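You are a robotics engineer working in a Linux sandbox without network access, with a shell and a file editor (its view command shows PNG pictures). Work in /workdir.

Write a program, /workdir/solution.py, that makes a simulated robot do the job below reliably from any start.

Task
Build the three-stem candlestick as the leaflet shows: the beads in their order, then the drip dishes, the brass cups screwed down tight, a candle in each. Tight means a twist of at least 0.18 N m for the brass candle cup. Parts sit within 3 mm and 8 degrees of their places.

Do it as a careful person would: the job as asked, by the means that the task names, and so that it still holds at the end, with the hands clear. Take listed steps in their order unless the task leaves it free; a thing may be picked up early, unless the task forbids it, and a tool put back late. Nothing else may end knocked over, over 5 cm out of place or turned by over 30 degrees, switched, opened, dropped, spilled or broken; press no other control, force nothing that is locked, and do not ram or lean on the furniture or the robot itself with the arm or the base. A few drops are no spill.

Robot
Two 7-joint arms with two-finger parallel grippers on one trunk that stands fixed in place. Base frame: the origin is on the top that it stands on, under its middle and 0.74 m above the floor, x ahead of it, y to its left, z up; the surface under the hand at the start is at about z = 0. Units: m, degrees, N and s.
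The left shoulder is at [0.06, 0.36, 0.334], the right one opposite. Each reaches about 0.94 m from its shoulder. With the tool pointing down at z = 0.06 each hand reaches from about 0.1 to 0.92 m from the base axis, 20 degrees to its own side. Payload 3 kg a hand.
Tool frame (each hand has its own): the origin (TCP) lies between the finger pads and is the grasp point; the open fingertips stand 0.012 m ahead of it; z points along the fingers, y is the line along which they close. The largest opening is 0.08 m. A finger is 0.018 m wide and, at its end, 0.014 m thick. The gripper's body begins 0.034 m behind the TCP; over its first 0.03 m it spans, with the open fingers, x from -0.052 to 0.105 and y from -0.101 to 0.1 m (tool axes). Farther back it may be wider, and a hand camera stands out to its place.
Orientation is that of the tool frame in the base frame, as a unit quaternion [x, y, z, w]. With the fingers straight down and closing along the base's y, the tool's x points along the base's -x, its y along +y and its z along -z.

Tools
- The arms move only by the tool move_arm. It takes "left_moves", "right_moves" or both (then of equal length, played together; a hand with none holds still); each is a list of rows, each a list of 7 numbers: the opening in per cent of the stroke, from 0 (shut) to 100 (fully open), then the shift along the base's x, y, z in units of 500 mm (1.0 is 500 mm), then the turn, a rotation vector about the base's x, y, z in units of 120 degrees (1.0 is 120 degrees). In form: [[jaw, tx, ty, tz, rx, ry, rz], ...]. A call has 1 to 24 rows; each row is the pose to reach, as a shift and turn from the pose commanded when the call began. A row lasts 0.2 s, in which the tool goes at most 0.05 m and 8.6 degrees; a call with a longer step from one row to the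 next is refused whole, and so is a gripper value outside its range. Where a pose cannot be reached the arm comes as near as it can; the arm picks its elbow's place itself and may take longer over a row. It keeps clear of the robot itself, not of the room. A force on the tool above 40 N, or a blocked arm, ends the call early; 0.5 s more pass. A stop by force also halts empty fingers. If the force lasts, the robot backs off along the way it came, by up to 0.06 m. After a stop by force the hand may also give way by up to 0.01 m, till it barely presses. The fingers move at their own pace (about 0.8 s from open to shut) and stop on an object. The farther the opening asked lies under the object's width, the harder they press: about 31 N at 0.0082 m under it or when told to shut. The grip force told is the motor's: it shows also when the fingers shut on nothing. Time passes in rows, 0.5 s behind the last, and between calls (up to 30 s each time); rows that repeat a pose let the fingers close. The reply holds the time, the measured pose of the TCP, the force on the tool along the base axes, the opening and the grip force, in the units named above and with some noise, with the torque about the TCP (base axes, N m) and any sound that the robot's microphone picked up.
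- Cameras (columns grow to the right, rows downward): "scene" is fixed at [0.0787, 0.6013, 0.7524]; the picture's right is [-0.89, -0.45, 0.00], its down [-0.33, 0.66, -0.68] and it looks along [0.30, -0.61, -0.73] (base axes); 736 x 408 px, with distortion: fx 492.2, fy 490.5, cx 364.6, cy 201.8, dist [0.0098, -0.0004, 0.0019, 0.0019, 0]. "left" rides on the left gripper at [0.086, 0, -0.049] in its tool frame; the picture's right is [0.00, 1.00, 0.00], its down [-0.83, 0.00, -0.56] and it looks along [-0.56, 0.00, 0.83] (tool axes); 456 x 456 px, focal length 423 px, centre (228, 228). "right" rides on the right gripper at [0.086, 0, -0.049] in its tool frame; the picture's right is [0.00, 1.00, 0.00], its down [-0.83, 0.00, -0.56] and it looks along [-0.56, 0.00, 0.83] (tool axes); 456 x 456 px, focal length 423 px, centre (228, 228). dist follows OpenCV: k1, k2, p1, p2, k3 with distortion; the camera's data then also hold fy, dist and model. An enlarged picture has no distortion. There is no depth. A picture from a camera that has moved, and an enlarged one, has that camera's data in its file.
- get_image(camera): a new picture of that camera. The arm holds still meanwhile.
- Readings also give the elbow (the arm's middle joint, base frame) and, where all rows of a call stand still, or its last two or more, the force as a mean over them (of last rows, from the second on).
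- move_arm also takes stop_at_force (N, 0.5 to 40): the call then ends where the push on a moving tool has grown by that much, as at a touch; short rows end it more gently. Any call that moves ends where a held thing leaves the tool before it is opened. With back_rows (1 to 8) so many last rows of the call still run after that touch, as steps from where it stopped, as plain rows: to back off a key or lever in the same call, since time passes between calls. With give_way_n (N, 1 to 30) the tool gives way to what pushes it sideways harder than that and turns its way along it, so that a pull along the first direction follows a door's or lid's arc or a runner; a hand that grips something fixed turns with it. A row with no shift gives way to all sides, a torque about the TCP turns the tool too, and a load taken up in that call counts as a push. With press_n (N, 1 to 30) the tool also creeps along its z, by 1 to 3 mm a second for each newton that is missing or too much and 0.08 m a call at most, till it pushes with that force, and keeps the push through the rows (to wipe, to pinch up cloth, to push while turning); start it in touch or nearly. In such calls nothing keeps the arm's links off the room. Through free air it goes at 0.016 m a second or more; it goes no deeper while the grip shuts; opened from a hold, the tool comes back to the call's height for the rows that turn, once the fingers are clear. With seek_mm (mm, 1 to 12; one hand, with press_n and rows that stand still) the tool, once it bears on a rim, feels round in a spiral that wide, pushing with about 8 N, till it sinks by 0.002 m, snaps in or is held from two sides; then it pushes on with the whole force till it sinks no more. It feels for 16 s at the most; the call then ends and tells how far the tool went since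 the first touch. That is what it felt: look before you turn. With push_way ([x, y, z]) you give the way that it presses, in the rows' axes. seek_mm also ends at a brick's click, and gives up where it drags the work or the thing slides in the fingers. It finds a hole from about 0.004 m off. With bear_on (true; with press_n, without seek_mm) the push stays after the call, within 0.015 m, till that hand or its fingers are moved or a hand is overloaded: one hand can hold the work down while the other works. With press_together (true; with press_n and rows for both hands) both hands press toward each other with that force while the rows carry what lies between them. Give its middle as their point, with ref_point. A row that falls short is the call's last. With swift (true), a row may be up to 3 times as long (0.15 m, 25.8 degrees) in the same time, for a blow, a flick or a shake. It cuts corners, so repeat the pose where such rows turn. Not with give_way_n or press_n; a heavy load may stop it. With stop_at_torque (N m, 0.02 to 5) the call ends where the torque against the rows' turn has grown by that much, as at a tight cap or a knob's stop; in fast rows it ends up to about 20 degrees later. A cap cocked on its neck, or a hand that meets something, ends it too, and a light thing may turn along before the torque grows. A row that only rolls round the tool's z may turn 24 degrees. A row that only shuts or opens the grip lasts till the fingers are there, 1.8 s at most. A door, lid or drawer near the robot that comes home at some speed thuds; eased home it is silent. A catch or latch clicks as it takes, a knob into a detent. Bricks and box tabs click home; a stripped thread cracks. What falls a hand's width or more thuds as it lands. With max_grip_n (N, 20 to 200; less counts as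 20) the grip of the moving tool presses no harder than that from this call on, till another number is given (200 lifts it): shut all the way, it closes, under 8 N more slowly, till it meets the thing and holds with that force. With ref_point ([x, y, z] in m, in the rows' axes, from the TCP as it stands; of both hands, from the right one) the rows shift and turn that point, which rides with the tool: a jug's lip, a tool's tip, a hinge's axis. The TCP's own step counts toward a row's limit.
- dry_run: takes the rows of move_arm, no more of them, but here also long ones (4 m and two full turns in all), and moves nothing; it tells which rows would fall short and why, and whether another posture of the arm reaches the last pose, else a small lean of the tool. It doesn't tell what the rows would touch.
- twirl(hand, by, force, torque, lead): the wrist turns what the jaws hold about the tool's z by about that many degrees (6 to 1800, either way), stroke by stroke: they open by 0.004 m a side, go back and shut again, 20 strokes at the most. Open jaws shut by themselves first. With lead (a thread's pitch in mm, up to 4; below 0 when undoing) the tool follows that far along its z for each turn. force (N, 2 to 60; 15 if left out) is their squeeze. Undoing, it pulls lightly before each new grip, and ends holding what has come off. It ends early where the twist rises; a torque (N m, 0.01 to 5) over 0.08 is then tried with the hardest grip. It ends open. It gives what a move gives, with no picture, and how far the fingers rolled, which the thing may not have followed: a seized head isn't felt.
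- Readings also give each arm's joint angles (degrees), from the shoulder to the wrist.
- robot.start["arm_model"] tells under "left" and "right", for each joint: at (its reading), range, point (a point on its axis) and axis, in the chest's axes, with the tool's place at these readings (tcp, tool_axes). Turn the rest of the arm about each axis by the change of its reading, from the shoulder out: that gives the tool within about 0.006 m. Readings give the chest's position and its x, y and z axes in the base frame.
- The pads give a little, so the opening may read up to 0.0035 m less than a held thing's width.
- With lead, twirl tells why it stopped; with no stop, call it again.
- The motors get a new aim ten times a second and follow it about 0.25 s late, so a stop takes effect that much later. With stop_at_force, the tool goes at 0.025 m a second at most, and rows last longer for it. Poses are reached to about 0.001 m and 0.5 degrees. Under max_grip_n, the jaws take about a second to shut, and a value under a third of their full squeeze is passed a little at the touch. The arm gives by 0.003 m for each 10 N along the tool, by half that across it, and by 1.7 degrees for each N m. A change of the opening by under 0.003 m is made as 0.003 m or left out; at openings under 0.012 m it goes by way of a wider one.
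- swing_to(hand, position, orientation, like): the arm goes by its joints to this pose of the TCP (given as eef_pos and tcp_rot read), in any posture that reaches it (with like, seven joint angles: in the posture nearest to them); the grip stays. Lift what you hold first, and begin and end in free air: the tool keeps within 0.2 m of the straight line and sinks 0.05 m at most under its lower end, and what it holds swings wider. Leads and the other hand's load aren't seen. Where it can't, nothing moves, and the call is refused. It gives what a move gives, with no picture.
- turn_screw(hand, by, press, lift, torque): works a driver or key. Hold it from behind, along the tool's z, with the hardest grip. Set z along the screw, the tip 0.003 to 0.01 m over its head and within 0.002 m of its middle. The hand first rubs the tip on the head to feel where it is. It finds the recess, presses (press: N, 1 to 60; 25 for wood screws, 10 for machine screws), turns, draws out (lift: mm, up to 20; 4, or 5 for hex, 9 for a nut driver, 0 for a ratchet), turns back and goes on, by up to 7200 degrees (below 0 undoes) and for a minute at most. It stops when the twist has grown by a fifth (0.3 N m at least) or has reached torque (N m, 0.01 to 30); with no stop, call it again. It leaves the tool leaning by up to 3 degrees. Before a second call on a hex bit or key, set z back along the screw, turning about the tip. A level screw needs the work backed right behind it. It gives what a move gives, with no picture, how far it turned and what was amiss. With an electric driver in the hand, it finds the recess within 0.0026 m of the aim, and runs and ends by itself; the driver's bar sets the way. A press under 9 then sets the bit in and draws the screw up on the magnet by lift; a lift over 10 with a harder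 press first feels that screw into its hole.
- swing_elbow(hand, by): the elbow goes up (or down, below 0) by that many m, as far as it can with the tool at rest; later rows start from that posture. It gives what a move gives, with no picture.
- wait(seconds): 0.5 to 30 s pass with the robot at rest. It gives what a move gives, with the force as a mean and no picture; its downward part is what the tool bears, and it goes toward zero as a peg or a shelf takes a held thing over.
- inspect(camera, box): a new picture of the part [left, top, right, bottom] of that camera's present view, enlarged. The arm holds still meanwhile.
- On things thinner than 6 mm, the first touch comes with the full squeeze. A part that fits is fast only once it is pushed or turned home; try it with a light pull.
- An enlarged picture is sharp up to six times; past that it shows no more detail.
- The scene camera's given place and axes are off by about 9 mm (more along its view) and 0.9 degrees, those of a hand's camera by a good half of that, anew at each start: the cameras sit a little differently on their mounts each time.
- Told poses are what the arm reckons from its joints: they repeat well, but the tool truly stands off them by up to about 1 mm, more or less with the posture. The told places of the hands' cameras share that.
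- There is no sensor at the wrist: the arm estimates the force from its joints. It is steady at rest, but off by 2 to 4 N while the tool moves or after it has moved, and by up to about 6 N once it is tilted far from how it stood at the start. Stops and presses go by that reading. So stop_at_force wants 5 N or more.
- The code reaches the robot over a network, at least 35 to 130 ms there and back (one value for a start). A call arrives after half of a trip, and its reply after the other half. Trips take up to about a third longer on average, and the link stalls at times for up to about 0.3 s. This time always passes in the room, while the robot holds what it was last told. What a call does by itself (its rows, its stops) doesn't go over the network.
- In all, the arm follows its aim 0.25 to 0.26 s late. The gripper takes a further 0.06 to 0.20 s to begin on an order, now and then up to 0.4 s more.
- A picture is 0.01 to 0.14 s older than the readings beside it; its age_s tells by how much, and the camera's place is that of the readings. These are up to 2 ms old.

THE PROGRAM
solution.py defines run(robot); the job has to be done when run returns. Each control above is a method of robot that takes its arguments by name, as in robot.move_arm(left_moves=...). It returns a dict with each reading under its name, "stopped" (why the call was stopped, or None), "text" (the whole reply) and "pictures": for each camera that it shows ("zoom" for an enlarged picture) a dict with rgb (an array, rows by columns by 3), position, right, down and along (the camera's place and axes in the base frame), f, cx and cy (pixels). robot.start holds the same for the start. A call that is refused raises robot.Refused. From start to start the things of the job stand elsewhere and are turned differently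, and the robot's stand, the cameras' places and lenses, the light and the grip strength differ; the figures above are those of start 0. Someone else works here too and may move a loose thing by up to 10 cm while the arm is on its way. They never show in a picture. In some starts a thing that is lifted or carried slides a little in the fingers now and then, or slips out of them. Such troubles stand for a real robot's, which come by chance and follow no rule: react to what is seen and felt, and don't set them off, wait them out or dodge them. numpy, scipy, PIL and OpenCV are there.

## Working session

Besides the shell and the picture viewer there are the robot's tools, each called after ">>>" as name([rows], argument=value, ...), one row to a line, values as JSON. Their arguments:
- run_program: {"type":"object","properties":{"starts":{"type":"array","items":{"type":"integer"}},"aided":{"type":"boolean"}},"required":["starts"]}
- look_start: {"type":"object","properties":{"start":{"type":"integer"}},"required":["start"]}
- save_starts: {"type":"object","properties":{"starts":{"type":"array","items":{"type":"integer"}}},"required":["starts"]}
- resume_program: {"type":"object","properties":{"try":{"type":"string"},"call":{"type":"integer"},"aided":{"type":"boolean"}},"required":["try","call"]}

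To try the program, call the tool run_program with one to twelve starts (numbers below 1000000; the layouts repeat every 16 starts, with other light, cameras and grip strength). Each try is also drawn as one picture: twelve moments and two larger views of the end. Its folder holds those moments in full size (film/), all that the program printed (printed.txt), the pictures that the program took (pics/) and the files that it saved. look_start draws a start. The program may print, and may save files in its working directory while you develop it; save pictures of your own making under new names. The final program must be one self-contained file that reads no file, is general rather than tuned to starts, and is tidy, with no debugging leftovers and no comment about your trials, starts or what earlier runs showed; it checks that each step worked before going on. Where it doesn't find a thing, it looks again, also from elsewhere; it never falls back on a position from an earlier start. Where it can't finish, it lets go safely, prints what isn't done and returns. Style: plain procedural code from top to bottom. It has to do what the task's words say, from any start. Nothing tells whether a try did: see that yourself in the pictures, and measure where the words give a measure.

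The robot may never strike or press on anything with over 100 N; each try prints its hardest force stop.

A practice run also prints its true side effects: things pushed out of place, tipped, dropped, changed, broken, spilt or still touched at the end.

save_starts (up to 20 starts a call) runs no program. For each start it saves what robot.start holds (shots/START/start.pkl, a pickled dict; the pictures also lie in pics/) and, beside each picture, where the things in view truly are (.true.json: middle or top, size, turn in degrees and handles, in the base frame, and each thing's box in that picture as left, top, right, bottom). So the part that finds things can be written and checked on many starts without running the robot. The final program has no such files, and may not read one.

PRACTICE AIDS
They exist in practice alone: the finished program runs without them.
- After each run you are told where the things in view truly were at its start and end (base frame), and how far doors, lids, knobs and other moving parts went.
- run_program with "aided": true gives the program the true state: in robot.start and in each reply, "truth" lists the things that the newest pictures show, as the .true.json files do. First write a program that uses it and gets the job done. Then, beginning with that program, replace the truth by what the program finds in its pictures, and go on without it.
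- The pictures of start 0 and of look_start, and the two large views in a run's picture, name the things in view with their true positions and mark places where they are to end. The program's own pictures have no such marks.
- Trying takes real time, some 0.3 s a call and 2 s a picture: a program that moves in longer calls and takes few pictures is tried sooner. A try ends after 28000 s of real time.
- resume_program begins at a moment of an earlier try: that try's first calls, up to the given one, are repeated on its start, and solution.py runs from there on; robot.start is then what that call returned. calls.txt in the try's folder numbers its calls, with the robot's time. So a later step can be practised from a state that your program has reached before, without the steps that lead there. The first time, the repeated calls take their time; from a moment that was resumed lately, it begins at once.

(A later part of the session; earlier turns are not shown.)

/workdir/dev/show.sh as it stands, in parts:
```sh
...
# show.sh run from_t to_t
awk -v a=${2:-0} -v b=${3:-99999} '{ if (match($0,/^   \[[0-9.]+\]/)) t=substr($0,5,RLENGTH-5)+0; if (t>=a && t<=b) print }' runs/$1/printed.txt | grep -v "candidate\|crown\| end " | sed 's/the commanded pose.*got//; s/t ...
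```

```bash
cd /workdir && L=$(grep -n "does not sit" runs/037_start3/printed.txt | cut -d: -f1); sed -n "$((L-40)),$((L+75))p" runs/037_start3/printed.txt | sed 's/the commanded pose.*got//; s/the force on the tool changed by as much as was asked/FORCE/' | cut -c1-190
```

```text
   [1120.2] dry run 
   [1121.4] last look cup [1.9, -1.3, -0.0] 0.2485 0.3606
   [1121.4]      off truth [-1.0, -0.4, -0.6] true tilt 90
   [1127.0] grip 0.0276 [0.1, 0.4, 0.6]
   [1127.0]      truth in hand [1.0, 0.4, 0.1] tilt 90 expected 90.0091
   [1134.9] dry run 
   [1134.9]      truth in hand [-0.1, 0.3, 0.1] tilt 8 expected 8.1626
   [1140.1] set down stopped in row 11 (left hand): FORCE;  [0.1, 0.3, -0.2]
   [1141.1] NEWPOS 768 brass candle cup [0.451, 0.172, 0.029] 28.0 0
   [1142.5] == advance cup 2 call 769
   [1157.7] end 0.9025 0.04190000146627426 0.6621000170707703
   [1157.7]      off truth [0.1, 0.7, 1.7] true tilt 0
   [1157.7] study right cup [0.4511, 0.1727, 0.0307] [-0.0692, -0.1258, 0.9896] 0.4582 False
   [1163.5] end 0.8252 0.043299999088048935 0.5809000134468079
   [1163.5] end 0.8522 0.04989999905228615 0.7111999988555908
   [1163.5]      off truth [-1.7, -0.1, 0.0] true tilt 0
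   [1163.5] study right cup [0.4493, 0.1719, 0.029] [0.0, 0.0, 1.0] 0.507 True
   [1163.5] plan cup [0.4493, 0.1719, 0.029] [0.0, 0.0, 1.0] right 0.0 0.0 2.0129 2
   [1167.8] dry run 
   [1169.0] last look cup [1.7, 0.2, 0.0] 0.3875 0.7204
   [1169.0]      off truth [0.0, 0.1, 0.0] true tilt 0
   [1174.6] grip 0.0276 [0.5, 0.2, -0.1]
   [1174.6]      truth in hand [-0.0, -0.1, 0.0] tilt 0 expected 0.2562
   [1180.5] dry run 
   [1181.7] crown 2 tip [0.4, -0.7, -0.0] 0.5709
   [1181.7]      truth in hand [-0.7, -0.3, 0.1] tilt 0 expected 0.2561
   [1185.5] sink 0.0052 stopped in row 9 (right hand): FORCE;  [1.9, 1.4, 1.6]
   [1185.5] put on cup [0.0, 0.2, 2.8] 0.008
   [1185.5]      truth [0.385, 0.04, 0.136] -42.0 0
   [1253.1] twirl [0.3845, 0.0399, 0.1422] fingers rolled: 900.0
strokes: 6
   [1253.1]      truth [0.384, 0.04, 0.132] -24.0 0
   [1301.8] twirl [0.3846, 0.0404, 0.1413] fingers rolled: 389.0
strokes: 5
stopped: the twist at the wrist rose to the torque asked for
   [1301.8]      truth [0.384, 0.04, 0.131] -60.0 0
   [1307.6] crown 0 cup [1.3, -0.5, 0.0] 0.6945
   [1307.6] crown 1 tip [0.1, -0.4, 0.0] 0.7314
   [1312.7] seated cup [0.5, 2.4, -3.4] 5.1817 0.5914
   [1312.7]      off truth [-0.2, 2.4, -3.4] true tilt 0
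cup for stem 3: the cup part does not sit on its stem as it should
   [1312.7] == recover cup 2 call 818
   [1318.0] crown 0 cup [-0.2, 0.2, 0.0] 0.6898
   [1318.0] crown 1 tip [-0.2, 0.3, 0.0] 0.7328
   [1323.0] seated cup [0.4, 2.4, -4.2] 4.8873 0.5917
   [1323.0]      off truth [-0.5, 2.7, -4.2] true tilt 0
   [1329.0] dry run 
   [1330.1] last look cup [4.8, 2.2, 0.0] 2.4395 0.5338
   [1330.1]      off truth [4.0, 2.4, -4.2] true tilt 0
   [1335.9] grip 0.0278 [0.1, 0.0, 0.1]
   [1335.9]      truth in hand [4.7, -0.1, -4.2] tilt 0 expected 0.2562
   [1404.7] NEWPOS 842 green barrel bead [0.382, 0.041, 0.059] -37.0 180
   [1404.7] untwirl [0.3814, 0.0401, 0.1406] fingers rolled: -970.0
strokes: 6
   [1469.1] untwirl [0.3815, 0.0399, 0.1427] fingers rolled: -720.0
strokes: 5
   [1487.5] untwirl [0.3806, 0.0406, 0.1473] fingers rolled: -180.0
strokes: 2
stopped: it has come off its thread and is still held
   [1494.8] dry run 
   [1496.0] crown 2 tip [-1.7, 0.3, -0.0] 0.8635
   [1496.0]      truth in hand [-0.4, 0.5, -4.1] tilt 0 expected 0.324
   [1500.2] sink 0.0011 stopped in row 9 (right hand): FORCE;  [-0.9, -2.0, 2.2]
   [1503.7] crown 2 tip [-2.4, 0.4, -0.0] 0.8569
   [1503.7]      truth in hand [-0.1, -0.7, -4.1] tilt 1 expected 0.162
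   [1507.6] sink 0.0012 stopped in row 8 (right hand): FORCE;  [-0.7, -0.3, 1.3]
cup for stem 3: the cup part did not go onto its stem
   [1510.0] == recover cup 2 call 863
   [1516.9] crown 0 cup [-0.2, 1.4, 0.0] 0.6937
   [1516.9] crown 1 tip [-1.6, 1.5, 0.0] 0.5977
   [1521.0] dry run 
   [1521.0]      truth in hand [-0.8, -0.4, -3.2] tilt 1 expected 0.1146
   [1525.9] set down None [-0.2, 0.1, -1.1]
   [1526.9] NEWPOS 876 brass candle cup [0.247, 0.11, 0.029] -117.0 0
   [1593.2] == advance cup 2 call 919
   [1618.7] end 0.889 0.041099999099969864 0.7541000247001648
   [1618.7]      off truth [-0.5, 1.2, 1.4] true tilt 0
   [1618.7] study right cup [0.2465, 0.1112, 0.0304] [0.0422, -0.1132, 0.9927] 0.5496 False
   [1624.5] end 0.8379 0.029400000348687172 0.7293000221252441
   [1624.5] end 0.8357 0.03920000046491623 0.336899995803833
   [1624.5]      off truth [-0.5, 0.5, 0.0] true tilt 0
   [1624.5] study right cup [0.2465, 0.1105, 0.029] [0.0, 0.0, 1.0] 0.6257 True
   [1624.5] plan cup [0.2465, 0.1105, 0.029] [0.0, 0.0, 1.0] right 0.0 0.0 2.0151 2
   [1633.0] dry run 
   [1634.3] last look cup [0.1, -1.0, -0.0] 0.3697 0.5216
   [1634.3]      off truth [-0.4, -0.5, -0.0] true tilt 0
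   [1640.2] grip 0.0278 [0.1, 0.2, -0.9]
   [1640.2]      truth in hand [-0.7, -0.1, -0.0] tilt 0 expected 0.4582
   [1649.1] dry run 
   [1650.3] crown 2 tip [0.4, 0.0, -0.0] 0.8085
   [1650.3]      truth in hand [-0.8, -0.2, 0.4] tilt 0 expected 0.1621
   [1654.1] sink 0.005 stopped in row 9 (right hand): FORCE;  [0.8, -0.9, 1.3]
   [1654.1] put on cup [0.2, 0.3, 3.0] 0.008
   [1654.1]      truth [0.38, 0.042, 0.136] 3.0 0
   [1722.5] twirl [0.3806, 0.0412, 0.143] fingers rolled: 960.0
strokes: 6
   [1722.5]      truth [0.38, 0.042, 0.132] -41.0 0
   [1760.9] twirl [0.3803, 0.0414, 0.1415] fingers rolled: 312.0
strokes: 4
stopped: the twist at the wrist rose to the torque asked for
   [1760.9]      truth [0.38, 0.042, 0.131] -17.0 0
   [1766.8] crown 0 cup [-0.6, 0.2, 0.0] 0.7032
   [1766.8] crown 1 tip [-0.6, 0.5, 0.0] 0.6146
   [1772.1] seated cup [0.0, -0.2, 0.4] 1.1052 0.5478
   [1772.1]      off truth [-0.4, -0.2, 0.4] true tilt 0
   [1772.1] == advance cup 1 call 965
   [1772.1] plan cup [0.3712, 0.3098, 0.0134] [0.3925, -0.9197, -0.0] right 70.0 0.0 2.1497 None
   [1778.5] dry run 
   [1779.7] last look cup [-0.2, 0.5, 0.0] 0.7038 0.6785
   [1779.7]      off truth [0.0, 0.3, -0.6] true tilt 90
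   [1785.2] grip 0.0276 [-0.6, 0.3, 0.5]
   [1785.2]      truth in hand [0.1, -0.2, -0.7] tilt 90 expected 89.8954
   [1792.4] dry run 
   [1792.4]      truth in hand [0.2, 0.2, -0.9] tilt 10 expected 10.0755
   [1797.3] set down None [-0.1, 0.4, -0.6]
   [1798.3] NEWPOS 983 brass candle cup [0.131, 0.133, 0.017] 163.0 0
```

```bash
cd /workdir && L=$(grep -n "== advance yellow" runs/037_start13/printed.txt | head -1| cut -d: -f1); M=$(grep -n "== advance orange" runs/037_start13/printed.txt | head -1| cut -d: -f1); sed -n "$L,${M}p" runs/037_start13/printed.txt | grep -v "crown\|seated" | sed 's/the commanded pose.*got//; s/the force on the tool changed by as much as was asked/FORCE/' | cut -c1-170; grep -n FORCE -B1 <(sed 's/the force on the tool changed by as much as was asked.*/FORCE/' runs/037_start13/moves.txt) | cut -c1-170 | head -24; grep -h -A1 "seated" runs/037_*/printed.txt runs/033_*/printed.txt | grep -v "^--" | paste - - | awk '{print $3,$6,$7,$8,"|",$14}' | tr -d ']' | sort | awk '{a[$1]=a[$1]" "$2"/"$4} END {for (k in a) print k,a[k]}'
```

```text
   [551.4] == advance yellow 1 call 415
   [551.4] plan yellow [0.475, -0.2779, 0.015] [0.9997, -0.0249, 0.0] left 126.0 0.5509 3.7984 None
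   [564.1] dry run 
   [565.3] last look yellow [0.1, -0.2, -0.0] 0.1965 0.466
   [565.3]      off truth [0.2, -0.2, -0.0] true tilt 90
yellow for stem 2: stopped while reaching for a part: stopped in row 12 (left hand): FORCE; 
   [569.4] == recover yellow 1 call 424
   [604.5] == advance yellow 1 call 447
   [613.0]      off truth [-0.1, 0.0, 0.0] true tilt 90
   [613.0] study left yellow [0.4749, -0.278, 0.015] [0.9997, -0.0241, 0.0] 0.7906 False
   [621.9]      off truth [-0.0, 0.2, 0.0] true tilt 90
   [621.9] study left yellow [0.475, -0.2778, 0.015] [-0.9996, 0.0274, 0.0] 0.7883 True
   [645.1]      off truth [-0.8, 0.0, -0.6] true tilt 90
   [645.1] study right cup [0.0432, 0.248, 0.0134] [0.1813, 0.9834, -0.0] 0.3176 False
   [649.9]      off truth [-0.7, -0.1, -0.6] true tilt 90
   [649.9] study right cup [0.0433, 0.2479, 0.0134] [-0.191, -0.9816, 0.0] 0.3741 False
   [673.7]      off truth [-0.5, -0.2, -0.6] true tilt 90
   [673.7] study left cup [0.0435, 0.2478, 0.0134] [-0.184, -0.9829, 0.0] 0.4243 False
   [682.1]      off truth [-0.4, -0.1, -0.6] true tilt 90
   [682.1] study left cup [0.0436, 0.2479, 0.0134] [-0.1898, -0.9818, 0.0] 0.3876 False
   [693.2]      off truth [-0.4, -0.0, -0.6] true tilt 90
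   [693.2] study left cup [0.0436, 0.248, 0.0134] [-0.1862, -0.9825, 0.0] 0.3764 False
   [723.3]      off truth [-0.2, -0.3, -0.6] true tilt 90
   [723.3] study right cup [0.0438, 0.2477, 0.0134] [-0.2467, -0.9691, 0.0] 0.2934 False
   [728.1]      off truth [-0.5, -0.1, -0.6] true tilt 90
   [728.1] study right cup [0.0435, 0.2479, 0.0134] [-0.1869, -0.9824, 0.0] 0.3471 False
   [753.4]      off truth [-0.4, -0.1, -0.6] true tilt 90
   [753.4] study left cup [0.0436, 0.2479, 0.0134] [-0.1837, -0.983, 0.0] 0.435 False
   [761.7]      off truth [-0.5, -0.1, -0.6] true tilt 90
   [761.7] study left cup [0.0435, 0.2479, 0.0134] [-0.1881, -0.9821, 0.0] 0.3744 False
   [773.2]      off truth [-0.4, -0.0, -0.6] true tilt 90
   [773.2] study left cup [0.0436, 0.248, 0.0134] [-0.1867, -0.9824, 0.0] 0.3651 False
   [784.5] plan yellow [0.475, -0.2778, 0.015] [-0.9996, 0.0274, 0.0] left 74.0 0.553 3.0534 None
   [799.8] dry run 
   [801.0] last look yellow [-0.0, 0.2, -0.0] 1.0097 0.8627
   [801.0]      off truth [-0.0, 0.3, -0.0] true tilt 90
yellow for stem 2: stopped while reaching for a part: stopped in row 13 (left hand): FORCE; 
   [805.4] == recover yellow 1 call 539
   [877.6] == advance yellow 1 call 587
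   [899.4]      off truth [-0.1, 0.1, 0.0] true tilt 90
   [899.4] study left yellow [0.4749, -0.2779, 0.015] [-0.9995, 0.0325, 0.0] 0.8597 False
   [908.0]      off truth [-0.1, 0.2, 0.0] true tilt 90
   [908.0] study left yellow [0.4749, -0.2778, 0.015] [-0.9996, 0.0287, 0.0] 0.82 True
   [926.6]      off truth [-0.2, -0.3, -0.6] true tilt 90
   [926.6] study right cup [0.0438, 0.2477, 0.0134] [-0.2395, -0.9709, 0.0] 0.2986 False
   [932.2]      off truth [-0.5, -0.2, -0.6] true tilt 90
   [932.2] study right cup [0.0435, 0.2478, 0.0134] [-0.1899, -0.9818, 0.0] 0.3475 False
   [956.0]      off truth [-0.4, -0.0, -0.6] true tilt 90
   [956.0] study left cup [0.0436, 0.248, 0.0134] [-0.1848, -0.9828, 0.0] 0.4365 False
   [965.4]      off truth [-0.4, 0.0, -0.6] true tilt 90
   [965.4] study left cup [0.0436, 0.248, 0.0134] [-0.1876, -0.9822, 0.0] 0.3882 False
   [977.4]      off truth [-0.4, -0.0, -0.6] true tilt 90
   [977.4] study left cup [0.0436, 0.248, 0.0134] [-0.1931, -0.9812, 0.0] 0.3653 False
   [989.1] plan yellow [0.4749, -0.2778, 0.015] [-0.9996, 0.0287, 0.0] right 74.0 0.715 3.8039 None
   [1014.5] dry run 
   [1015.6] last look yellow [-0.1, 0.0, -0.0] 1.0623 0.8091
   [1015.6]      off truth [-0.2, 0.2, -0.0] true tilt 90
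yellow for stem 2: stopped while reaching for a part: stopped in row 11 (right hand): FORCE; 
   [1019.7] == recover yellow 1 call 643
   [1095.8] == advance yellow 1 call 693
   [1123.0]      off truth [-0.4, -0.0, -0.6] true tilt 90
   [1123.0] study right cup [0.0436, 0.248, 0.0134] [0.1694, 0.9855, -0.0] 0.3465 False
   [1128.3]      off truth [-0.5, -0.1, -0.6] true tilt 90
   [1128.3] study right cup [0.0435, 0.2479, 0.0134] [-0.1843, -0.9829, 0.0] 0.3197 False
   [1134.0]      off truth [-0.4, -0.0, -0.6] true tilt 90
   [1134.0] study right cup [0.0436, 0.248, 0.0134] [-0.1904, -0.9817, 0.0] 0.3561 False
   [1159.4]      off truth [-0.0, -0.0, 0.0] true tilt 90
   [1159.4] study left yellow [0.475, -0.278, 0.015] [0.9997, -0.0226, 0.0] 0.8066 False
   [1167.9]      off truth [-0.1, 0.2, 0.0] true tilt 90
   [1167.9] study left yellow [0.4749, -0.2778, 0.015] [-0.9997, 0.0246, 0.0] 0.8012 True
   [1179.1]      off truth [-0.5, -0.0, -0.6] true tilt 90
   [1179.1] study left cup [0.0435, 0.248, 0.0134] [-0.1786, -0.9839, 0.0] 0.452 False
   [1187.8]      off truth [-0.5, -0.1, -0.6] true tilt 90
   [1187.8] study left cup [0.0435, 0.2479, 0.0134] [-0.1898, -0.9818, 0.0] 0.3936 False
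   [1199.0]      off truth [-0.5, -0.0, -0.6] true tilt 90
   [1199.0] study left cup [0.0435, 0.248, 0.0134] [-0.1907, -0.9816, 0.0] 0.3814 False
   [1210.7] plan yellow [0.4749, -0.2778, 0.015] [-0.9997, 0.0246, 0.0] left 98.0 0.1635 3.7577 None
   [1225.5] dry run 
   [1226.8] last look yellow [0.4, 0.1, -0.0] 0.6898 0.8362
   [1226.8]      off truth [0.3, 0.3, -0.0] true tilt 90
   [1232.2] grip 0.0289 [-0.2, 1.4, 0.8]
   [1232.2]      truth in hand [-0.9, 0.2, -0.1] tilt 90 expected 89.9646
   [1239.9] dry run 
   [1239.9]      truth in hand [-1.0, -0.7, 0.3] tilt 93 expected 89.9477
   [1244.8] set down None [0.5, -0.4, 0.0]
   [1245.8] NEWPOS 762 yellow drum bead [0.36, -0.281, 0.027] 98.0 90
   [1247.2] == advance yellow 1 call 763
   [1249.8]      off truth [-0.2, -0.0, 0.0] true tilt 90
   [1249.8] study left yellow [0.3598, -0.281, 0.027] [-0.9924, -0.1228, 0.0] 0.944 False
   [1256.7]      off truth [-0.2, 0.2, 0.0] true tilt 90
   [1256.7] study left yellow [0.3598, -0.2808, 0.027] [-0.9923, -0.1239, 0.0] 0.8721 True
   [1256.7] plan yellow [0.3598, -0.2808, 0.027] [-0.9923, -0.1239, 0.0] right 70.0 0.0 3.039 None
   [1276.5] dry run 
   [1277.7] last look yellow [-0.0, -0.2, -0.0] 1.1518 0.9658
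   [1277.7]      off truth [-0.2, -0.0, -0.0] true tilt 90
   [1283.3] grip 0.0289 [-0.1, -0.3, -0.1]
   [1283.3]      truth in hand [0.2, 0.2, -0.1] tilt 90 expected 90.0892
   [1292.1] dry run 
   [1292.1]      truth in hand [0.1, 0.4, 0.3] tilt 170 expected 9.9131
   [1296.8] set down None [0.6, 0.5, -0.3]
   [1297.8] NEWPOS 792 yellow drum bead [0.363, -0.284, 0.027] -169.0 180
   [1299.3] == advance yellow 1 call 793
   [1314.1]      off truth [-0.6, -0.6, 0.0] true tilt 180
   [1314.1] study left yellow [0.3624, -0.2846, 0.027] [0.0, 0.0, 1.0] 1.0151 False
   [1320.8]      off truth [-0.6, -0.1, 0.0] true tilt 180
   [1320.8] study left yellow [0.3624, -0.2841, 0.027] [0.0, 0.0, 1.0] 1.0375 True
   [1320.8] plan yellow [0.3624, -0.2841, 0.027] [0.0, 0.0, 1.0] left 0.0 0.0 0.0849 1
   [1328.6] dry run 
   [1329.8] last look yellow [0.2, -0.2, 0.0] 1.3025 0.922
   [1329.8]      off truth [-0.4, -0.3, 0.0] true tilt 180
   [1335.3] grip 0.0295 [-0.1, 0.8, -0.2]
   [1335.3]      truth in hand [0.5, 0.4, 0.0] tilt 180 expected 0.162
   [1340.2] dry run 
   [1341.5]      truth in hand [1.0, -0.1, -0.1] tilt 180 expected 0.1621
   [1348.3] sink -0.0006 None [-0.5, -0.3, -1.6]
   [1348.3] put on yellow [0.0002, -0.0001, 0.0493] 0.0487
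   [1348.3]      truth [0.335, -0.001, 0.106] 142.0 180
   [1357.2]      off truth [-0.2, 0.1, 0.5] true tilt 180
   [1357.2] == advance orange 1 call 832
126-344 460.5 move_arm left [0.3357, -0.0011, 0.1723] [44.9, -0.2, 7.7, 146.0, 0.9, 34.0, -38.2] 0.0431 [-0.3, -1.3, -0.8] None
127:345 464.1 move_arm left [0.3358, -0.0013, 0.139] [44.7, 4.7, 7.7, 146.4, -0.4, 28.7, -37.3] 0.0431 [-0.9, 0.3, -1.1] stopped in row 15 (left hand): FORCE
--
167-423 566.5 move_arm left [0.452, -0.292, 0.0461] [66.5, 67.4, 0.0, 55.8, -38.4, 68.1, -62.7] 0.0528 [-0.4, -2.0, -0.1] None
168:424 569.4 move_arm left [0.4642, -0.2846, 0.0268] [65.6, 70.3, -0.4, 53.5, -38.5, 67.7, -63.5] 0.0507 [-1.9, -1.1, 0.3] stopped in row 12 (left hand): FORCE
--
215-538 802.2 move_arm left [0.4627, -0.2853, 0.0542] [72.0, 62.0, -17.0, 65.8, -1.5, 54.7, 96.3] 0.0505 [-0.8, -0.1, 0.6] None
216:539 805.4 move_arm left [0.4689, -0.281, 0.0262] [71.0, 65.2, -16.6, 64.0, -1.3, 53.3, 96.3] 0.0505 [-1.2, -0.3, 1.0] stopped in row 13 (left hand): FORCE
--
257-642 1016.9 move_arm right [0.4668, -0.2853, 0.0537] [-23.3, 20.5, 20.0, 156.3, -38.3, -8.0, -10.7] 0.0521 [-0.9, 0.8, 1.0] None
258:643 1019.7 move_arm right [0.4728, -0.2793, 0.0259] [-12.5, 26.1, 10.7, 153.6, -35.0, -12.7, -12.3] 0.0519 [-1.5, 0.1, 2.1] stopped in row 11 (right hand): FORCE
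--
399-917 1474.9 move_arm left [0.3346, 0.0885, 0.1503] [38.6, -6.7, 6.4, 158.7, 1.7, 28.0, -36.4] 0.0528 [-1.3, -1.9, -1.1] None
400:918 1477.8 move_arm left [0.3354, 0.0886, 0.1288] [38.2, -2.7, 6.5, 158.8, 0.9, 23.9, -35.9] 0.0528 [-1.2, -0.6, 0.1] stopped in row 11 (left hand): FORCE
orange  -0.2/-0.0988 -0.2/0.4869 -0.3/0.5934 -0.5/0.5751 -0.6/0.5554 -0.7/0.6532 -2.0/-0.0533 0.2/0.5394 0.3/0.5689 1.2/-0.0504 12.0/-0.093
dish  -0.0/0.8308 -0.1/0.7714 -0.2/0.859 -0.2/0.7602 -0.3/0.9724 -0.5/1.0059 -0.5/0.8015 -0.7/1.0354 -0.7/0.9858 0.1/0.8328 0.1/0.8064 0.2/0.8344 0.2/0.8892 0.2/1.0262 0.2/0.9614 0.3/0.7796 0.3/0.992 0.3/0.9683 0.6/0.9595 0.8/1.0064
purple  -0.2/0.6615 -0.2/0.7215 -0.3/0.7324 -0.3/0.6848 0.4/0.6712 0.5/0.6709 0.6/0.7743
yellow  -0.1/0.877 -0.3/0.952 -0.3/0.989 0.1/0.9026 0.4/0.9542 0.5/1.001 0.5/0.9532
candle  -0.1/0.4815 -0.3/0.4893 0.0/0.465 0.1/0.4547 0.2/0.4869 0.2/0.4838 0.4/0.4656 0.4/0.4833 0.5/0.4938
cup  -0.0/-0.2051 -0.2/0.6182 -0.3/0.6801 -0.4/0.6426 -0.4/0.648 -0.5/0.7001 -0.5/0.6501 -0.5/0.53 -0.6/0.6553 -0.8/0.5752 -1.1/0.8281 -3.1/-0.1563 -3.4/0.5914 -3.7/-0.2048 -4.2/0.5917 0.0/0.5934 0.1/0.6289 0.2/0.6166 0.2/0.8406 0.3/0.5688 0.4/0.5478 0.8/0.6512 1.7/-0.1845 10.1/-0.1935 12.7/-0.0627 13.1/-0.1324 17.3/-0.0512 17.5/-0.0533 20.3/-0.0877 21.3/-0.1114 21.5/-0.0948 21.9/-0.0916 22.8/-0.1861 23.4/-0.1612 23.5/-0.1643 24.1/-0.1801 25.2/-0.1877 28.0/-0.1448 28.0/-0.1571 29.3/-0.1629 4.0/-0.185 4.3/-0.1159 6.5/-0.1435 6.7/-0.1316 6.7/-0.1371 6.8/-0.1051 6.9/-0.1375 7.2/-0.1093 7.6/-0.1168 7.6/-0.1068 7.8/-0.1108
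green  -0.2/0.8115 -0.2/0.7912 -0.4/0.7749 -0.4/0.8519 -0.4/0.7739 -0.5/0.8333 -0.7/0.8421 0.1/0.7112 0.1/0.7898 0.1/0.8481 0.4/0.8535 0.6/0.7571 0.6/0.8185 0.8/0.8673 19.8/0.0627 20.0/-0.0365 21.7/0.0349 3.4/0.0598
blue  -0.1/0.6383 -0.1/0.6141 -0.2/0.5993 -0.5/0.5837 -0.6/0.6034 -0.7/0.6433 -0.7/0.7192 0.3/0.4312 0.3/0.5722 0.4/0.6116 0.5/0.658 0.5/0.6334 0.6/0.6442 0.7/0.5972
```

```bash
cd /workdir && wc -l src/*.py && ls dev && ls runs 2>/dev/null | tail -10; ls
```

```text
   25 src/a_head.py
   18 src/b_const.py
   46 src/b_kinds.py
  134 src/c_geom.py
  144 src/d_coll.py
   41 src/d_stand.py
  172 src/e_move.py
  103 src/f_view.py
  123 src/g_fit.py
  159 src/h_find.py
  217 src/i_parts.py
  209 src/j_plan.py
  234 src/k_act.py
  162 src/l_job.py
 1787 total
base0.py
brief.sh
build.sh
cal.pkl
cal1.py
collect.py
data.py
ed.py
exp.py
exp2.py
exp3.py
exp4.py
exp5.py
fake.py
fits.pkl
kin.py
lib.py
live.py
look.py
mont.py
note.py
off.py
p1.py
p2.py
probe_head.py
show.sh
src_v1
src_v2
stem1.py
stub.py
t1.py
t10.py
t11.py
t12.py
t13.py
t14.py
t15.py
t16.py
t17.py
t18.py
t19.py
t2.py
t20.py
t21.py
t22.py
t3.py
t4.py
t5.py
t6.py
t7.py
t8.py
t9.py
trace.py
v1.py
v2.py
v3.py
v4.py
v5.py
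v6.py
v7.py
033_start2
033_start3
033_start5
034_start3
035_start3
036_start0
036_start1
037_start0
037_start13
037_start3
dev
pics
runs
shots
solution.py
src
start0
view
```

```bash
cd /workdir && cat src/a_*.py src/b_*.py src/c_*.py
```

```text
"""Build the three-stem candlestick: beads, drip dishes, screwed-on cups, candles.

The hand cameras are calibrated and the table is surveyed.  Every part is then
measured by fitting its shape to enlarged pictures, stood upright if need be,
put on its stem and checked.  Lengths are in metres; poses are 4 x 4 matrices
in the base frame.
"""
import heapq

import cv2
import numpy as np
from scipy.optimize import least_squares
from scipy.spatial.transform import Rotation

HANDS = ("left", "right")
OTHER = {"left": "right", "right": "left"}
UP = np.array([0.0, 0.0, 1.0])
MM = 0.001

world = {}  # the robot, its last readings and all that has been measured


class Setback(Exception):
    """A step did not work out; the scene has to be looked at afresh."""


FULL_OPENING = 0.08
FAR_ENOUGH = 0.03   # gaps beyond this count as free
SWING_ROOM = 0.02   # room kept while the arm swings
READY = (0, -35, 0, 135, 0, 80, 0)    # joint angles, degrees
PARKED = (0, -80, 0, 120, 0, 80, 0)
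CAMERA_MOUNT = np.array([[0, -0.829, -0.5592, 0.086], [1, 0, 0, 0], [0, -0.5592, 0.829, -0.049], [0, 0, 0, 1]])

BOARD_HALF = (0.14, 0.32, 0.012)
LEAFLET_HALF_WIDTH = 0.21
STAND_HALF = (0.04, 0.118, 0.042)
TIPS = np.array([(0, -0.09, 0.122), (0, 0, 0.14), (0, 0.09, 0.122)])  # the stems' tops, from the stand's middle
RACK_REACH, RACK_TOP = 0.033, 0.033  # the candles' rack, round each candle
PITCH = 0.00125     # of the stems' thread
SEATED = 0.0025     # a part is home within this of its seat
HANDLING_GRIP = 25  # N
TIGHT = 0.25        # N m, with a margin over what is asked
MOST_MOVES, MOST_SETBACKS = 24, 8  # in one step


def kind(colour, outline, circles, rounding=1, either_way=False, shown_from=-100):
    """A round part: its outline (radius, height) and the circles on it that show, in mm from its middle.

    A circle is (radius, height, end it is seen from, least cosine between that end and the line of sight).
    """
    if either_way:
        top = outline[-1][1]
        circles = circles + [(6.2, top, 1, 0.25), (4.7, top - 1.5, 1, 0.6)]
        circles += [(r, -z, -end, least) for r, z, end, least in circles]
        outline = [(r, -z) for r, z in outline[::-1] if z] + outline
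    outline, circles = np.array(outline) * MM, np.reshape(circles, (-1, 4)) * (MM, MM, 1, 1)
    return {"outline": outline, "circles": circles, "colour": colour, "either way": either_way,
            "radius": outline[:, 0].max(), "height": np.ptp(outline[:, 1]), "rounding": rounding * MM,
            "shown from": shown_from * MM}


KINDS = {
    "green": kind("green", [(18, 0), (17.9, 5), (16.5, 11.5), (13.2, 17)], [(13.3, 17, 1, 0.1)], 5, True),
    "blue": kind("blue", [(20.9, 0), (20.2, 4), (18.6, 8), (15.6, 12), (10.6, 16)], [], 12, True),
    "purple": kind("purple", [(22, 0), (21.5, 4.2), (12.1, 16)], [(12.1, 16, 1, 0.1)], 12, True),
    "yellow": kind("yellow", [(15, 0), (15, 13), (13, 15)], [(13.4, 15, 1, 0.1)], 2, True),
    "orange": kind("orange", [(25, 0), (24.5, 4.6), (21, 8.6), (16, 11)], [], 8, True),
    "dish": kind("white", [(17.5, -8), (22.5, -5), (27, -0.6), (27, 8)],
                 [(27, 8, 1, 0.1), (24, 8, 1, 0.1), (4.5, -3.2, 1, 0.55), (5.5, -8, -1, 0.2)], 2),
    "cup": kind("yellow", [(13, -17), (13.4, -16), (13.4, 15.5), (12.9, 17)],
                [(11.5, 17, 1, 0.15), (12.9, 17, 1, 0.15), (5, -17, -1, 0.2), (13, -17, -1, 0.15)]),
    "candle": kind("red", [(9.8, -41), (9.8, 28), (7.8, 35), (2.5, 41)], [], 2, shown_from=-17),
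    "tip": kind("yellow", [(4, -19.7), (4, -1), (3, 0)], [(3, 0, 1, 0.1)]),
}

# Typical colours as (log red/green, log blue/green).
COLOURS = {
    "green": [(-0.24, -0.3)], "blue": [(-0.24, 0.36)], "purple": [(0.38, 0.34)], "red": [(1.1, -0.17)],
    "orange": [(0.55, -0.72), (0.8, -1.05)], "yellow": [(0.08, -0.68), (0.22, -0.95), (0.42, -1.4)],
    "plain": [(0.0, -0.03), (0.1, -0.2), (0.17, -0.32), (0.32, -0.2), (0.29, -0.47)],
}

# The leaflet's steps, as (part, stem).
JOB = [("green", 0), ("green", 2), ("purple", 1), ("blue", 0), ("blue", 2), ("yellow", 1), ("orange", 1)]
JOB += [(name, stem) for name in ("dish", "cup", "candle") for stem in (0, 2, 1)]
SUNK = {"dish": 0.010, "cup": 0.020}  # how far the next part reaches down into these
RESTING_TILTS = {"candle": (90,), "cup": (75, 90, 105), "yellow": (75, 90), "dish": (20, 40, 65, 90, 130, 155)}
GRIP_ABOVE_MIDDLE = {"dish": 0.004, "cup": 0.006, "candle": 0.016}
RIGHTS_ITSELF = {"dish": 86, "candle": 1}  # from tilts under this, in degrees, a part drops upright

# ------------------------------------------------------------------ geometry

def unit(v):
    v = np.asarray(v, float)
    return v / np.maximum(np.linalg.norm(v, axis=-1, keepdims=True), 1e-12)


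def angle_between(a, b):
    return np.degrees(np.arccos(np.clip(np.sum(unit(a) * unit(b), -1), -1, 1)))


def bearing(direction):
    return np.degrees(np.arctan2(direction[1], direction[0]))


def pose(position=(0, 0, 0), rotation=np.eye(3)):
    T = np.eye(4)
    T[:3, :3], T[:3, 3] = rotation, position
    return T


def turn(axis, degrees):
    return Rotation.from_rotvec(unit(axis) * np.radians(degrees)).as_matrix()


def shifted(T, shift):
    T = np.array(T)
    T[..., :3, 3] += shift
    return T


def backed(T, distance):
    """The tool pose drawn back along its own fingers."""
    return shifted(T, -distance * T[..., :3, 2])


def raised(T, distance):
    return shifted(T, distance * UP)


def apply(T, points):
    return points @ np.swapaxes(T[..., :3, :3], -1, -2) + T[..., None, :3, 3]


def upright_to(axis):
    """The least rotation that takes z to the axis."""
    hinge = np.cross(UP, axis)
    return turn(hinge if np.linalg.norm(hinge) > 1e-9 else (1, 0, 0), angle_between(UP, axis))


def tool_rotation(yaw, lean=0.0):
    """Fingers down, turned by yaw; a positive lean raises the camera's side."""
    return turn(UP, yaw) @ turn((0, 1, 0), lean) @ np.diag([-1.0, 1.0, -1.0])


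def lean_of(T):
    return np.degrees(np.arctan2(T[2, 0], -T[2, 2]))


# ---------------------------------------------------------------- kinematics

def read_arm(start, hand):
    model = start["arm_model"][hand]
    chest = pose(start["chest position"], np.array(start["chest axes"]).T)
    tool = pose(model["tcp"], Rotation.from_matrix(np.array(model["tool_axes"]).T).as_matrix())
    return {"at": np.radians(model["at"]), "range": np.radians(model["range"]),
            "point": apply(chest, np.array(model["point"])),
            "axis": unit(np.array(model["axis"]) @ chest[:3, :3].T), "tool": chest @ tool}


def forward(hand, postures):
    """Tool poses, joint points and joint axes for a batch of postures."""
    arm = world["arms"][hand]
    postures = np.atleast_2d(postures)
    T = np.tile(np.eye(4), (len(postures), 1, 1))
    points, axes = [], []
    for j in range(7):
        points.append(T[:, :3, :3] @ arm["point"][j] + T[:, :3, 3])
        axes.append(T[:, :3, :3] @ arm["axis"][j])
        K = np.cross(np.eye(3), arm["axis"][j])
        by = (postures[:, j] - arm["at"][j])[:, None, None]
        T[:, :3, :3] = T[:, :3, :3] @ (np.eye(3) + np.sin(by) * K + (1 - np.cos(by)) * (K @ K))
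        T[:, :3, 3] = points[-1] - T[:, :3, :3] @ arm["point"][j]
    return T @ arm["tool"], np.stack(points, 1), np.stack(axes, 1)


def strain(hand, postures):
    """How awkward the postures are (near a limit, elbow or wrist twisted), with its gradient."""
    low, high = world["arms"][hand]["range"].T
    near_low, near_high = np.exp((low - postures) / 0.12), np.exp((postures - high) / 0.12)
    twist = np.array([0.02, 0.03, 0.15, 0.0, 0.08, 0.0, 0.0])
    cost = (near_low + near_high + twist * postures ** 2).sum(-1)
    return cost, (near_high - near_low) / 0.12 + 2 * twist * postures


def inverse(hand, poses, postures, relax=0):
    """Postures for the poses, from the given ones; the first `relax` steps also ease the strain."""
    low, high = world["arms"][hand]["range"].T
    q = np.array(postures, float)
    for step in range(relax + 14):
        T, points, axes = forward(hand, q)
        twist = Rotation.from_matrix(poses[:, :3, :3] @ np.swapaxes(T[:, :3, :3], 1, 2)).as_rotvec()
        error = np.hstack([poses[:, :3, 3] - T[:, :3, 3], 0.3 * twist])
        J = np.concatenate([np.cross(axes, T[:, None, :3, 3] - points), 0.3 * axes], 2)
        ease = np.clip(-0.5 * strain(hand, q)[1], -0.15, 0.15) * (step < relax)
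        wanted = error[..., None] - np.swapaxes(J, 1, 2) @ ease[..., None]
        change = ease + (J @ np.linalg.solve(np.swapaxes(J, 1, 2) @ J + 3e-4 * np.eye(6), wanted))[..., 0]
        change /= np.maximum(1, np.abs(change).max(1, keepdims=True) / 0.4)
        q = np.clip(q + change, low + 0.04, high - 0.04)
        if step >= relax and np.abs(error).max() < 0.1 * MM:
            break
    return q, np.linalg.norm(error, axis=1) < 0.5 * MM


def first_guesses(hand, poses):
    """Several starting postures for each pose: the elbow to either side, the wrist roughly rolled."""
    arm = world["arms"][hand]
    out = poses[:, :3, 3] - 0.2 * poses[:, :3, 2] - arm["point"][0]
    toward = np.radians(bearing(out.T)) * arm["axis"][0, 2]
    far = np.clip((np.hypot(out[:, 0], out[:, 1]) - 0.3) / 0.45, 0, 1)
    guesses = []
    for elbow, wrist in ((0, 0), (0.8, 0), (-0.8, 0), (0, 1.5), (0, -1.5)):
        q = np.zeros((len(poses), 7))
        q[:, 0], q[:, 2], q[:, 4] = toward - elbow, elbow, wrist
        q[:, 1], q[:, 3], q[:, 5] = -0.1 + far, 2.7 - 1.5 * far, 0.8
        T, _, axes = forward(hand, q)
        has, wants = T[:, :3, 1], poses[:, :3, 1]
        roll = np.arctan2(np.sum(np.cross(has, wants) * axes[:, 6], 1), np.sum(has * wants, 1))
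        middle = arm["range"][6].mean()
        q[:, 6] = (roll - middle + np.pi) % (2 * np.pi) - np.pi + middle
        guesses.append(q)
    return np.stack(guesses, 1)
```

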